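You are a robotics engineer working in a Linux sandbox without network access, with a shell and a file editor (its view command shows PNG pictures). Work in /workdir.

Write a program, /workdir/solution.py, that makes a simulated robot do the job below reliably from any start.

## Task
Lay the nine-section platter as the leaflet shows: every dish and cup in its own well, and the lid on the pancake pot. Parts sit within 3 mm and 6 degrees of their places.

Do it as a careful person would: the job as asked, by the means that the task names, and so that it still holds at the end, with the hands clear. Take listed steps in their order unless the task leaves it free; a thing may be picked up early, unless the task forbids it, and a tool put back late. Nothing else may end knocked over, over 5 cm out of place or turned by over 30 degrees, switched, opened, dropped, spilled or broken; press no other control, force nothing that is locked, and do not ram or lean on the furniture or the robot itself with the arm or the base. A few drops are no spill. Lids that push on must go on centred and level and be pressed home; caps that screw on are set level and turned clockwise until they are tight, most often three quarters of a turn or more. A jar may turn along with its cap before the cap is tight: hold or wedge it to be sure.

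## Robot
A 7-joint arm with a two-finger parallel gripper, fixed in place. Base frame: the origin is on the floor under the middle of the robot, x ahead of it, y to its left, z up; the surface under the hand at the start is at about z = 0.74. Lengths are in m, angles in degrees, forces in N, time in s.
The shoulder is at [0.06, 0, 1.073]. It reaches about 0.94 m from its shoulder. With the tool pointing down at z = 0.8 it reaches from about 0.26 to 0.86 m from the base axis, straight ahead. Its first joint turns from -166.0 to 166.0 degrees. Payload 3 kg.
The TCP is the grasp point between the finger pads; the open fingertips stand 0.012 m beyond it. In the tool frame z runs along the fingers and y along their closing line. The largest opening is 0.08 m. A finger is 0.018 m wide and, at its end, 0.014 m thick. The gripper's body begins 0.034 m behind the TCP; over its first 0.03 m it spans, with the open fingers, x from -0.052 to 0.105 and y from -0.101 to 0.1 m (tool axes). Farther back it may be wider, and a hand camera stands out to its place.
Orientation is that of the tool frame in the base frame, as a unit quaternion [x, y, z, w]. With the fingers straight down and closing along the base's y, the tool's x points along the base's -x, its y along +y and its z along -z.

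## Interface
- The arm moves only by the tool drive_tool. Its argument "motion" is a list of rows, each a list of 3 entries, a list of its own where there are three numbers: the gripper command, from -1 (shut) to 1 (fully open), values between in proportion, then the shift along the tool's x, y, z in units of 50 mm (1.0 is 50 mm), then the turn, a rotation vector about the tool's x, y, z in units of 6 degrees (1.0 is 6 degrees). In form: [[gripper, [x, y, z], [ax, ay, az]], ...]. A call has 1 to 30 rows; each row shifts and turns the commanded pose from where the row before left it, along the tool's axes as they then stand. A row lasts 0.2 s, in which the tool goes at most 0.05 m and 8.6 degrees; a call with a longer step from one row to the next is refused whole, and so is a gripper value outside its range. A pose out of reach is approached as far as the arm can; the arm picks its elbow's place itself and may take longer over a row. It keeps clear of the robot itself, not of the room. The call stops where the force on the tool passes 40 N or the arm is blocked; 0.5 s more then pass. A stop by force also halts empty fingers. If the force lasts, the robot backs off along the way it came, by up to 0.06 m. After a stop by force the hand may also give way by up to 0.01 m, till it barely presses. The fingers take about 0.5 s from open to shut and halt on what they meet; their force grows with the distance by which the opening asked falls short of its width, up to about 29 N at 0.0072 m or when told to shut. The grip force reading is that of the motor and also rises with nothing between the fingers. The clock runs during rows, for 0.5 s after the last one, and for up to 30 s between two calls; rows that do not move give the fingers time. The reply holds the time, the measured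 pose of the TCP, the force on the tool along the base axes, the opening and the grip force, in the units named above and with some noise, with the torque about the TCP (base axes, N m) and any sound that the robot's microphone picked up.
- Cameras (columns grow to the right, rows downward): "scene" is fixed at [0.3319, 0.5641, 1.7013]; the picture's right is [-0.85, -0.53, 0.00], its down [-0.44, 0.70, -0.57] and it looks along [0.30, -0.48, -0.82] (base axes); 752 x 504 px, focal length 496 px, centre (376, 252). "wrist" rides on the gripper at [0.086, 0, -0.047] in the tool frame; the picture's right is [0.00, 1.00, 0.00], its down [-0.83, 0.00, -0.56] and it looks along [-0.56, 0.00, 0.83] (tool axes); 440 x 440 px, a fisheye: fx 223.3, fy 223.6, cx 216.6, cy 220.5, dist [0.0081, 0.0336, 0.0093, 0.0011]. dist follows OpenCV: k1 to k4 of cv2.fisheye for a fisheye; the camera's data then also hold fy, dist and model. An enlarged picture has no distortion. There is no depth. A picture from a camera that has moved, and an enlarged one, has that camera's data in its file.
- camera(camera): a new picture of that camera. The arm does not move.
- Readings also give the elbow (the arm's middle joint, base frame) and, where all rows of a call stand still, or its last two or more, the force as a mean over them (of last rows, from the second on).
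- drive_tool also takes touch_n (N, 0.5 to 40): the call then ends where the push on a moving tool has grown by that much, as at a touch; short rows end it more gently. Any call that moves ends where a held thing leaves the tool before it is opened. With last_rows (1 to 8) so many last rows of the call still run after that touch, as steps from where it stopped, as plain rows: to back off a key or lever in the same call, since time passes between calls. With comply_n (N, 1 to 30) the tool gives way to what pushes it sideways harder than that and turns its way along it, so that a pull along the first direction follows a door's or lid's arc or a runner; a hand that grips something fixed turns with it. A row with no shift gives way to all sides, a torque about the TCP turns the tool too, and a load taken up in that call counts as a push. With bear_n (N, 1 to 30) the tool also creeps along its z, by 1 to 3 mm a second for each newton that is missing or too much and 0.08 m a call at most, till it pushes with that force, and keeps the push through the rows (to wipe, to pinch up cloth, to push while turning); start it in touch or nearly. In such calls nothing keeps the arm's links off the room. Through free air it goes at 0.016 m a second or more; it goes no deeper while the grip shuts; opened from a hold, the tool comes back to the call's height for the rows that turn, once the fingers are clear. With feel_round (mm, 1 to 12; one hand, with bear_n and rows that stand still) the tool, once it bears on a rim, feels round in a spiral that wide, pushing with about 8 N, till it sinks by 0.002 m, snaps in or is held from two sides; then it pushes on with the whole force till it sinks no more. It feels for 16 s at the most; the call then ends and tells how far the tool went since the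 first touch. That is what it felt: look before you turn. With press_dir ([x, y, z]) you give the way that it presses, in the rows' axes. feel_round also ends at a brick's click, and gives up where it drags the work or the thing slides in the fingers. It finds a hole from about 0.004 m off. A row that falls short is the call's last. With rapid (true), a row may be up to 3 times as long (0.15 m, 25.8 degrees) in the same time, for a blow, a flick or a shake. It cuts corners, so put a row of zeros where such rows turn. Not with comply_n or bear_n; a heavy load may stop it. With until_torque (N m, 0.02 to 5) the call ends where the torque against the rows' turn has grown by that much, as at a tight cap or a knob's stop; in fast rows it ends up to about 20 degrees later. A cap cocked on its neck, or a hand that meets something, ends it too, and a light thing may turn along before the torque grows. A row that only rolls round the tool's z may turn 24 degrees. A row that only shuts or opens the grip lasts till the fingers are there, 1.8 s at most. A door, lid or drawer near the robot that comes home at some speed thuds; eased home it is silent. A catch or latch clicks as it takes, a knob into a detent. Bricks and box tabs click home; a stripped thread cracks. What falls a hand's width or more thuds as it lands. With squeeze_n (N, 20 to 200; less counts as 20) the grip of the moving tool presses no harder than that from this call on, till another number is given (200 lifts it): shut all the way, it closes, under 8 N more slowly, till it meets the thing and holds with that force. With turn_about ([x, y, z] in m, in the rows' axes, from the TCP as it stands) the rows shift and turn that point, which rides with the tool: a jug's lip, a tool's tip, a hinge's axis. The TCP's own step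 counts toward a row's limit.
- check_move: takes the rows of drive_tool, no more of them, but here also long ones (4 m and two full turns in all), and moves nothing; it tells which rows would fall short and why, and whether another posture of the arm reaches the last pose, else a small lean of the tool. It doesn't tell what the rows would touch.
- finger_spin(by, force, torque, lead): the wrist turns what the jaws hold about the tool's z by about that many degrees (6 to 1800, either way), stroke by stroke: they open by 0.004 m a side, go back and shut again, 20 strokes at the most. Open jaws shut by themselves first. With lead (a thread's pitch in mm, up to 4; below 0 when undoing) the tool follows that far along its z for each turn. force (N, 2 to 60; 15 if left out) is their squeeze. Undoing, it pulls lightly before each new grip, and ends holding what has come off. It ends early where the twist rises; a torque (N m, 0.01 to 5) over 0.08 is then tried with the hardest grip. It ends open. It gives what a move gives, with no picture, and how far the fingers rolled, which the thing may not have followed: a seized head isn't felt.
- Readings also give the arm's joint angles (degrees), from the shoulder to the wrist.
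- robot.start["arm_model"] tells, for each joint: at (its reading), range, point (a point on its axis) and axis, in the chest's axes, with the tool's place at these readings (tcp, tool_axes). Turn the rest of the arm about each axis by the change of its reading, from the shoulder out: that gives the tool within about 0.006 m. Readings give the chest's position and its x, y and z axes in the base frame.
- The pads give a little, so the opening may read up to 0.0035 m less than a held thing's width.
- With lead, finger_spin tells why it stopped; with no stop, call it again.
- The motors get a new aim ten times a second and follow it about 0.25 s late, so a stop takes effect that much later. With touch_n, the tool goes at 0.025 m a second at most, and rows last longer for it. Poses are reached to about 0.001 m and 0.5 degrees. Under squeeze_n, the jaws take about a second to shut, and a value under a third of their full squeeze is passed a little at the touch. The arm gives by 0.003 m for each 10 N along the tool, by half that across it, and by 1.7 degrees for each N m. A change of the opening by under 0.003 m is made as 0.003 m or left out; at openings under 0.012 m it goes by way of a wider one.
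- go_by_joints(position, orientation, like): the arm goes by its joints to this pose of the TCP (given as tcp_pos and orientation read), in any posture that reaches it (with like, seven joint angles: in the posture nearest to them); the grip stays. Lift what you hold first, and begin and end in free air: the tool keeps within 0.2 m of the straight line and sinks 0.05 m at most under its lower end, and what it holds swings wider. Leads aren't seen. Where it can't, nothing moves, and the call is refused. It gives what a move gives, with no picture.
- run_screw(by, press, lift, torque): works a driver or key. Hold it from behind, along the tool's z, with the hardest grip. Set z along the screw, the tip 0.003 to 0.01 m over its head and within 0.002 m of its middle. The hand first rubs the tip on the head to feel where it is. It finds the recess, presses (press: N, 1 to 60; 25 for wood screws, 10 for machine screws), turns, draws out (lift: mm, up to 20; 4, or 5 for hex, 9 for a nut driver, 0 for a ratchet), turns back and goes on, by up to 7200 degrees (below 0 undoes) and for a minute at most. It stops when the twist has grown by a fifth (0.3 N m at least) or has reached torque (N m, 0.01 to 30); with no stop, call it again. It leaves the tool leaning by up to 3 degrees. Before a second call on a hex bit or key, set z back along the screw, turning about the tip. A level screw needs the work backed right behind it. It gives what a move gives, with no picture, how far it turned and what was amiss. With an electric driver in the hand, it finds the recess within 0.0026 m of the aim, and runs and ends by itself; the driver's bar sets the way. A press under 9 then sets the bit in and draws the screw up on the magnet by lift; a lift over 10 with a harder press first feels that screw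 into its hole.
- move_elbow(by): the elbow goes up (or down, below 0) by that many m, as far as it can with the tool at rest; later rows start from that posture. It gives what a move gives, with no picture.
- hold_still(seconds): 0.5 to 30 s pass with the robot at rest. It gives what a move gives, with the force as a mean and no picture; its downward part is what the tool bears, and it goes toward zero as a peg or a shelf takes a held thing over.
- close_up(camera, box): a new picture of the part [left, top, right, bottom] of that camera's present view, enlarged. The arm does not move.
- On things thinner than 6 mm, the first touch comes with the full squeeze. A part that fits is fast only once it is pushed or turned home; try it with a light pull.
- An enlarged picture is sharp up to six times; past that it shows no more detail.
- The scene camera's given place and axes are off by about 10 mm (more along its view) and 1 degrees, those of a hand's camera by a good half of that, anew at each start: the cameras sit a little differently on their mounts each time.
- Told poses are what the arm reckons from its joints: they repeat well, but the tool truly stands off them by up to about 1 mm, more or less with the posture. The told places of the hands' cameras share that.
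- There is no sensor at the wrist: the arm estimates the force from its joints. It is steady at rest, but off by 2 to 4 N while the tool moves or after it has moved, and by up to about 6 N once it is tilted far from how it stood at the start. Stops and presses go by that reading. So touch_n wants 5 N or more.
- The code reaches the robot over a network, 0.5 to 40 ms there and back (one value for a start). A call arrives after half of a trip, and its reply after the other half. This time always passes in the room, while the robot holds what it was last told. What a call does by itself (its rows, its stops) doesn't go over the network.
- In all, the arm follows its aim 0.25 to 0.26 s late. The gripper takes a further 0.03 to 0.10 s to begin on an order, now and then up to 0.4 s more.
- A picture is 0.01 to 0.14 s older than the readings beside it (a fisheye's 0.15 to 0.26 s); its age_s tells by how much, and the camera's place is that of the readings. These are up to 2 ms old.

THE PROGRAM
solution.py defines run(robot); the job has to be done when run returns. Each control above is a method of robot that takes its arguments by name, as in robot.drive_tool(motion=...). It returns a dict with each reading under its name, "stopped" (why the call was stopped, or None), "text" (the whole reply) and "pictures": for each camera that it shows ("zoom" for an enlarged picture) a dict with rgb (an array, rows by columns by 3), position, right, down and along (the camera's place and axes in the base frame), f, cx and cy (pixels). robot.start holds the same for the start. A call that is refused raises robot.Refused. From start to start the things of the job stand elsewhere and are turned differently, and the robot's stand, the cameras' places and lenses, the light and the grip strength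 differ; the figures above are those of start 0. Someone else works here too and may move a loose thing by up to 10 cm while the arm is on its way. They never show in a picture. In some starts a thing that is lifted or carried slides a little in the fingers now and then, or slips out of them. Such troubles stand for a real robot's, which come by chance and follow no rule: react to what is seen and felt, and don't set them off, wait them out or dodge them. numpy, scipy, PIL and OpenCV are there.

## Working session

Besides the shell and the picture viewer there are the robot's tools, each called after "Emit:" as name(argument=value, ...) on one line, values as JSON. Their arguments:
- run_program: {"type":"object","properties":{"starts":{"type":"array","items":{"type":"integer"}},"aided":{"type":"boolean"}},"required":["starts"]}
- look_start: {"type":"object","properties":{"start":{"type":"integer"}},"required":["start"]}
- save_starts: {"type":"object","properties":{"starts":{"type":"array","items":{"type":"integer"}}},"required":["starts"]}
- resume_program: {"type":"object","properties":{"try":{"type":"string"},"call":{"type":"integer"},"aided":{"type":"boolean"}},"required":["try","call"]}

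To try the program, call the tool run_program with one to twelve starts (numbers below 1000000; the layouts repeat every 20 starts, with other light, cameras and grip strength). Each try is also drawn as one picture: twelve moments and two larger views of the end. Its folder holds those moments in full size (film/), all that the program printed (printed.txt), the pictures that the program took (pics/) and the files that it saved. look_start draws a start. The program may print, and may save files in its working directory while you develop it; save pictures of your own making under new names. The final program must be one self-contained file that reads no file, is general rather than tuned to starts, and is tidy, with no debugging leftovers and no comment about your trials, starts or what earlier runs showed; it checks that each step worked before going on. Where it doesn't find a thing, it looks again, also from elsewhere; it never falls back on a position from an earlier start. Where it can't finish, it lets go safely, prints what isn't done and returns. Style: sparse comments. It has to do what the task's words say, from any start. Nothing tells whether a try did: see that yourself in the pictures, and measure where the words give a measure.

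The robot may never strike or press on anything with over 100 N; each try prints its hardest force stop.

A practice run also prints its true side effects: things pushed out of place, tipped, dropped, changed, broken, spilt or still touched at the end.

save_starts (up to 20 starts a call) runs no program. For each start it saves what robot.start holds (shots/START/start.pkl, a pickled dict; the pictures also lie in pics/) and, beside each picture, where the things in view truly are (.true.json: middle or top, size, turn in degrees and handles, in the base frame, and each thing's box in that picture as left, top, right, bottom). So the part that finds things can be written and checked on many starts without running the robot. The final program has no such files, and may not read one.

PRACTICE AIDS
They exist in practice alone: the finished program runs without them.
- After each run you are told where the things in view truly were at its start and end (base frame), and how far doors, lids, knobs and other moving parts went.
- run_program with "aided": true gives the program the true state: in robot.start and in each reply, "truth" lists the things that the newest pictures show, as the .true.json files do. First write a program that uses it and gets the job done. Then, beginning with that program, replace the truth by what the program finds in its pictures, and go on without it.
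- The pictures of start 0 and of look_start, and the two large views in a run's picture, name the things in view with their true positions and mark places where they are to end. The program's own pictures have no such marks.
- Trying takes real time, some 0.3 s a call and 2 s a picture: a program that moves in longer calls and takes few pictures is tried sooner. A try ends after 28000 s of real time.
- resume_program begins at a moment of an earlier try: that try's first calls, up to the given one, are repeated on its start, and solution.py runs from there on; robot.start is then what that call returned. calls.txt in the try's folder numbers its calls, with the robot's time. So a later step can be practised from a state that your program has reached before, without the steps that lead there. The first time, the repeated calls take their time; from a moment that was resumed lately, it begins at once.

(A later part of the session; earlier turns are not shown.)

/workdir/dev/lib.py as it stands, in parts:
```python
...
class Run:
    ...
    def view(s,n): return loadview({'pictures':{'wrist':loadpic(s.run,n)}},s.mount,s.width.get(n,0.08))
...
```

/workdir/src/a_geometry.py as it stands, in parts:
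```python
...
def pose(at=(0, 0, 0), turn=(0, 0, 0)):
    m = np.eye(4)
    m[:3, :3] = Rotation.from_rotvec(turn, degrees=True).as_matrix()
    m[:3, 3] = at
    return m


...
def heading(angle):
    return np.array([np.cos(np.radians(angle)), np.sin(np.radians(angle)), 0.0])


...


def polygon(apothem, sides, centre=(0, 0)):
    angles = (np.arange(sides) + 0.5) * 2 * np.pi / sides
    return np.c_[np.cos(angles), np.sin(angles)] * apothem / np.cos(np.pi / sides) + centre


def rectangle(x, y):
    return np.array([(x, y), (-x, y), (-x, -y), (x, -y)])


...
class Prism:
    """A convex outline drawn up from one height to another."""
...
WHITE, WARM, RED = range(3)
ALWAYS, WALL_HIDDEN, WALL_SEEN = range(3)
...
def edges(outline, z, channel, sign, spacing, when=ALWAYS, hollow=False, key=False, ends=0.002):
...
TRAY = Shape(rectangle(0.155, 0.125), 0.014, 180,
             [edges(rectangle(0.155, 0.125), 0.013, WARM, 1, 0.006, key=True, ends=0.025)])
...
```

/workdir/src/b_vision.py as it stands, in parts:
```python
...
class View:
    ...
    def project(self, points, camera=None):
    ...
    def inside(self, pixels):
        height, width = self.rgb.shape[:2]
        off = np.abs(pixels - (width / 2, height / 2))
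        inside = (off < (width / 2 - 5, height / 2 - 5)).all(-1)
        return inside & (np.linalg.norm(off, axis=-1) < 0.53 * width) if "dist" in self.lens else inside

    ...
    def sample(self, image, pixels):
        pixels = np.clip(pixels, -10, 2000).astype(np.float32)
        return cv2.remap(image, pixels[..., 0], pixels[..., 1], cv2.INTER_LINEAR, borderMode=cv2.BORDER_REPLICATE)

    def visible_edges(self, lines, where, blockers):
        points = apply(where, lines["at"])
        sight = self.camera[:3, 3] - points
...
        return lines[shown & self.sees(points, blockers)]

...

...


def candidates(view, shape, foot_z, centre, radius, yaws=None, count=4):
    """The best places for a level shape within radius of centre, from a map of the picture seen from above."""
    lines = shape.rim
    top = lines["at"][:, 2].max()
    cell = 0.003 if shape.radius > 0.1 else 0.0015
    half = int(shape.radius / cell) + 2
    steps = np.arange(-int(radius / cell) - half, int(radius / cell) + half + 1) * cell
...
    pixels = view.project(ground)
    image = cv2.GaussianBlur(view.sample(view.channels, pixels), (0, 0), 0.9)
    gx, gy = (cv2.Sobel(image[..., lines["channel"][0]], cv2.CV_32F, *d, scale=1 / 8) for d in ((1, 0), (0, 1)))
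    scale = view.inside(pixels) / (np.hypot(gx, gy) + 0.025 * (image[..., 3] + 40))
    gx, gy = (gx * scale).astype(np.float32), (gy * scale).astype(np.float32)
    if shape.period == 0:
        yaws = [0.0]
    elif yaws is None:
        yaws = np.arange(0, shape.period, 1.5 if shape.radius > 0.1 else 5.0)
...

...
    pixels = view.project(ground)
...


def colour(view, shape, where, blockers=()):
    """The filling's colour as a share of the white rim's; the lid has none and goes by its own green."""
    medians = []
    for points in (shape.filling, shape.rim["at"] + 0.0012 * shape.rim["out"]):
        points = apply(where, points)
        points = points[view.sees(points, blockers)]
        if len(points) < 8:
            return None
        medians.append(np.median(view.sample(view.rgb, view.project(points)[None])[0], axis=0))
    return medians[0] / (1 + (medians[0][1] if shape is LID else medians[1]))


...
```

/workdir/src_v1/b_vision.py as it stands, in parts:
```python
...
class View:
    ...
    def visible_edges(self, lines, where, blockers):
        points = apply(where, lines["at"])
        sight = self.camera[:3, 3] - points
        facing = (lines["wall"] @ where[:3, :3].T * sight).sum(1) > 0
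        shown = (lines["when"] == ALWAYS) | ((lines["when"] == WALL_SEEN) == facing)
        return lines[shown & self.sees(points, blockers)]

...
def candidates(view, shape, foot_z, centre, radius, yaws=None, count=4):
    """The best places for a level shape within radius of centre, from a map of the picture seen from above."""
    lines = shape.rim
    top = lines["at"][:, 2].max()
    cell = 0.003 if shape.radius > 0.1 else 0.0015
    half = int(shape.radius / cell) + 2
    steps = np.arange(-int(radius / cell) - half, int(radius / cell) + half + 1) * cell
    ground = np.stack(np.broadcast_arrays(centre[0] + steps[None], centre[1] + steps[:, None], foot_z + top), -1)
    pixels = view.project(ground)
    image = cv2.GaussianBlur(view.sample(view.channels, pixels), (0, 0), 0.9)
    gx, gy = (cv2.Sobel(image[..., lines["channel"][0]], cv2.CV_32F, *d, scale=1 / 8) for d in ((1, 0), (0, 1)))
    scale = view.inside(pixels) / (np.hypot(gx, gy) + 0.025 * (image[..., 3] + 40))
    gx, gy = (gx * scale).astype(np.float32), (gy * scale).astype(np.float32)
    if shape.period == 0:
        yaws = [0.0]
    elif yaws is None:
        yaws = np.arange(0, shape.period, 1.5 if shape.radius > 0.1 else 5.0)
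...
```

View /workdir/dev/o.png

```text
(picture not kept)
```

```bash
cd /workdir && cp -r src src_v1 && python3 - <<'E'
import re
def sub(f,a,b,n=1):
    s=open(f).read(); assert s.count(a)>=1,(f,a); open(f,'w').write(s.replace(a,b) if n==0 else s.replace(a,b,n))
G,V,A,S,J=['src/'+x for x in ('a_geometry.py','b_vision.py','c_arm.py','d_scene.py','e_job.py')]

# geometry
sub(G,'''def polygon(apothem''','''def leaning(tilt, toward):
    return pose(turn=tilt * heading(toward + 90))


def polygon(apothem''')
sub(G,'''             [edges(rectangle(0.155, 0.125), 0.013, WARM, 1, 0.006, key=True, ends=0.025)])
''','''             [edges(rectangle(0.155, 0.125), 0.013, WARM, 1, 0.006, key=True, ends=0.025)])
TRAY_RIMS = [Prism(rectangle(*size) + side * np.array(middle), 0.0, 0.013) for side in (-1, 1)
             for size, middle in (((0.002, 0.125), (0.153, 0)), ((0.155, 0.002), (0, 0.123)))]
''')

# vision
sub(V,'''        facing = (lines["wall"] @ where[:3, :3].T * sight).sum(1) > 0
        shown = (lines["when"] == ALWAYS) | ((lines["when"] == WALL_SEEN) == facing)
''','''        fronting = (lines["wall"] @ where[:3, :3].T * sight).sum(1) > 0
        shown = (lines["when"] == ALWAYS) | ((lines["when"] == WALL_SEEN) == fronting)
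        shown &= sight @ where[:3, 2] > 0.15 * np.linalg.norm(sight, axis=1)
''')
sub(V,'''def candidates(view''','''def ground_map(centre, steps, z):
    return np.stack(np.broadcast_arrays(centre[0] + steps[None], centre[1] + steps[:, None], z), -1)


def candidates(view''')
sub(V,'''    ground = np.stack(np.broadcast_arrays(centre[0] + steps[None], centre[1] + steps[:, None], foot_z + top), -1)
''','''    ground = ground_map(centre, steps, foot_z + top)
''')
sub(V,'''def colour(view, shape''','''def blotches(view, shape, centre, radius, z):
    """Patches of about a filling's size within a brighter ring: where their rays meet height z, and their colours."""
    cell = 0.001
    ground = ground_map(centre, np.arange(-radius, radius, cell), z)
    pixels = view.project(ground)
    rgb = cv2.GaussianBlur(view.sample(view.rgb, pixels), (0, 0), 0.7)
    white = np.where(view.inside(pixels), rgb.min(2), 0)
    full = cv2.contourArea((shape.body.outline / cell).astype(np.float32))
    for level in np.geomspace(20, 240, 24):
        count, labels, stats, middles = cv2.connectedComponentsWithStats(np.uint8(white < level), connectivity=4)
        for label in range(1, count):
            area = stats[label, cv2.CC_STAT_AREA]
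            if 0.12 * full < area < 1.6 * full and stats[label, 2:4].max() < 3.5 * shape.radius / cell:
                mask = np.uint8(labels == label)
                ring = cv2.dilate(mask, np.ones((7, 7), np.uint8)) > mask
                column, row = np.round(middles[label]).astype(int)
                yield ground[row, column], np.median(rgb[mask > 0], axis=0) / (1 + np.percentile(rgb[ring], 70, axis=0))


def colour(view, shape''')
E
sed -n 1,30p dev/t16.py; grep -n "measure\|TROUBLE" runs/010_start10/log.txt | sed -n 1,5p; grep -n " 8[0-9] \| 9[0-9] " runs/010_start10/log.txt | cut -c1-170 | head -40
```

```text
from lib import *
ims=[]
for s in range(20):
    st=pickle.load(open(f'shots/{s}/start.pkl','rb')); p=st['pictures']['scene']
    th={t['name']:t for c in ('scene','wrist') for t in json.load(open(f'shots/{s}/pics/000_{c}.true.json'))['things']}
    c=th['lacquer platter']['centre']
    v=View(p,np.eye(4),0.08,np.eye(4))
    u,w=np.meshgrid(np.linspace(0.12,-0.36,400),np.linspace(0.33,-0.04,308))
    X=np.stack([0.83+0.3*w,c[1]+u,0.74+w*0.95],-1)
    im=cv2.remap(p['rgb'][:,:,::-1].copy(),*v.project(X).astype(np.float32).transpose(2,0,1),cv2.INTER_CUBIC)
    ims.append(label(im,str(s)))
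cv2.imwrite('dev/o.png',np.vstack([np.hstack(ims[i:i+5]) for i in range(0,20,5)]))
8: 12   21.0   measure tray [665.5 458.3 740.0] y-0.0 t0.0 was [665.0 456.6 740.0] y0.0 t0.0 a0.99  TRUE [665. 458. 740.] y-90.0 t0
9: 12   21.0   measure pepper dish [675.3 402.9 744.0] y-0.1 t0.0 was [675.5 402.6 744.0] y0.0 t0.0 a1.00 c0.05 TRUE [675. 403. 744.] y0.0 t0
10: 12   21.0   measure egg yolk dish [675.4 512.3 744.0] y179.9 t0.0 was [675.5 512.1 744.0] y180.0 t0.0 a1.00 c0.07 TRUE [675. 513. 744.] y180.0 t0
11: 12   21.0   measure cucumber dish [767.3 512.5 744.0] y0.1 t0.0 was [767.0 512.1 744.0] y0.0 t0.0 a0.99 c0.03 TRUE [767. 514. 744.] y0.0 t0
12: 12   21.0   measure shrimp dish [767.2 403.0 744.0] y179.7 t0.0 was [767.0 402.6 744.0] y180.0 t0.0 a1.00 c0.01 TRUE [767. 404. 744.] y180.0 t0
4:  5    7.8  move True [555.3  87.6 900. ] psi -80 tw 90 err [ 0.4 -0.  -0.5]  w 0.08
5:  7   13.8  move True [555.3  87.6 950. ] psi 90 tw -80 err [-0.2  0.4 -0.3]  w 0.08
7: 11   21.0  move True [600.  417.6 970. ] psi 90 tw -52 err [ 0.1  0.4 -0.1]  w 0.08
28: 15   39.2  move True [635.5 458.3 970. ] psi 90 tw -51 err [-0.1 -0.5  0.1]  w 0.08
37: 17   41.8  move True [512.4 428.4 849.1] psi 90 tw -46 err [ 0.  -0.4  0.8]  w 0.0219
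38: 18   43.7  move True [512.4 428.4 809.1] psi 90 tw -46 err [0.3 0.  0.2]  w 0.0219
39: 19   46.6  move True [512.4 428.4 759.1] psi 90 tw -46 err [-0.1  0.5 -0.1] {'touch_n': 6.0} w 0.0219
40: 21   52.0  move True [372.  428.5 759. ] psi 90 tw -36 err [-0.8 -0.1  0.2]  w 0.0027
41: 23   55.2  move True [371.5 428.3 834.1] psi 90 tw -36 err [-0.  -0.4 -0.3]  w 0.0218
42: 24   57.7  move True [499.2 459.7 970. ] psi 90 tw -44 err [0.3 0.5 0.5]  w 0.0218
51: 26   60.4  move True [627.  511.4 846.5] psi 90 tw -48 err [-0.4 -0.5 -0.1]  w 0.0725
55: 28   61.7  move True [626.8 512.1 826.5] psi 90 tw -48 err [ 0.1  0.1 -0.2]  w 0.0725
56: 29   64.8  move True [626.8 512.1 771.5] psi 90 tw -48 err [0.7 0.8 0.3] {'touch_n': 6.0} w 0.0725
57: 31   67.8  move True [627.2 512.6 824.5] psi 90 tw -48 err [ 0.1 -0.6 -0.8]  w 0.0547
85: 51  105.2  move True [636.6 113.5 825.3] psi -70 tw 81 err [ 0.7  0.3 -0.5]  w 0.0546
88: 53  108.7  move True [636.4 114.5 825.3] psi -70 tw 81 err [ 0.9 -0.8 -0.5]  w 0.0546
89: 54  110.8  move True [636.4 114.6 797.2] psi -70 tw 81 err [0.5 0.5 0.3] {'touch_n': 6.0} w 0.0546
92: 56  111.9  move True [636.8 114.3 797.2] psi -70 tw 81 err [-0.4  0.3  0.2]  w 0.0546
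94: 57  113.5  move False [636.8 114.2 776.2] psi -70 tw 81 err [-0.2 -0.5  4.5] {'touch_n': 6.0} w 0.0546
96: 59  116.6  move True [636.9 114.5 855.7] psi -70 tw 81 err [ 0.2 -0.2  0. ]  w 0.0646
100: 61  122.4  move True [535.  512.3 846.5] psi 90 tw -43 err [ 0.  -0.1 -1.8]  w 0.0726
105: 63  123.7  move True [535.1 511.8 826.5] psi 90 tw -43 err [-0.1  0.2  0.1]  w 0.0726
106: 64  126.8  move True [535.1 511.8 771.5] psi 90 tw -43 err [-0.1  0.2 -0.6] {'touch_n': 6.0} w 0.0726
107: 66  129.8  move True [535.  511.9 824.6] psi 90 tw -43 err [ 0.2 -0.  -0.4]  w 0.0547
125: 78  150.3  move True [ 742.1 -276.   846.5] psi 93 tw -115 err [ 1.7  0.7 -0.1]  w 0.0727
129: 80  152.2  move True [ 741.6 -277.   826.5] psi 93 tw -115 err [ 0.7  0.3 -0.5]  w 0.0727
130: 81  155.2  move True [ 741.6 -277.   771.5] psi 93 tw -115 err [0.3 0.8 0.2] {'touch_n': 6.0} w 0.0727
131: 83  158.2  move True [ 741.8 -276.5  824.5] psi 93 tw -115 err [-0.2  0.  -0. ]  w 0.0547
132: 84  158.2   hold [ 0.8 -0.2 27.9] lean [0.  0.1] yaw -0.2 a0.85 w 0.0547 [741.8 -277.3 796.6] y2.4 t0.1 TRUE [ 742. -277.  797.] y3.0 t0
133: 84  158.2 PUT beef dish
134: 85  162.5    stop: stopped in row 7: the held thing left the tool; the commanded pose is now the measured one | F [0.8, -1.4, -0.6] w 0.0 | 
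135: 85  162.5  move False [540.2 157.3 825. ] psi -160 tw -182 err [ 129.8 -278.8   -0.5]  w 0.0
136: 85  162.5 TROUBLE it slipped out of the fingers
137: 85  162.5 LET_GO
138: 86  164.2  move True [ 669.8 -121.8  850. ] psi 131 tw -142 err [-0.   0.9 -0.2]  w 0.0
139: 86  164.2 LAY beef dish
140: 86  164.2 SEARCH beef dish
141: 87  165.3  move True [ 670.8 -122.   890. ] psi 131 tw -142 err [-0.2 -0.8  0.2]  w 0.0
142: 88  165.3   platter True [567.4 88.7 740.5] y20.1 t0.0 n98 a0.89 TRUE [567.  88. 740.] y110.0 t0
143: 88  165.3   measure beef dish [706.0 -186.4 770.2] y27.0 t32.1 was [684.3 -191.0 744.0] y20.0 t0.0 a1.00 c0.11 TRUE [ 697. -187.  750.] y21.0 t32
```

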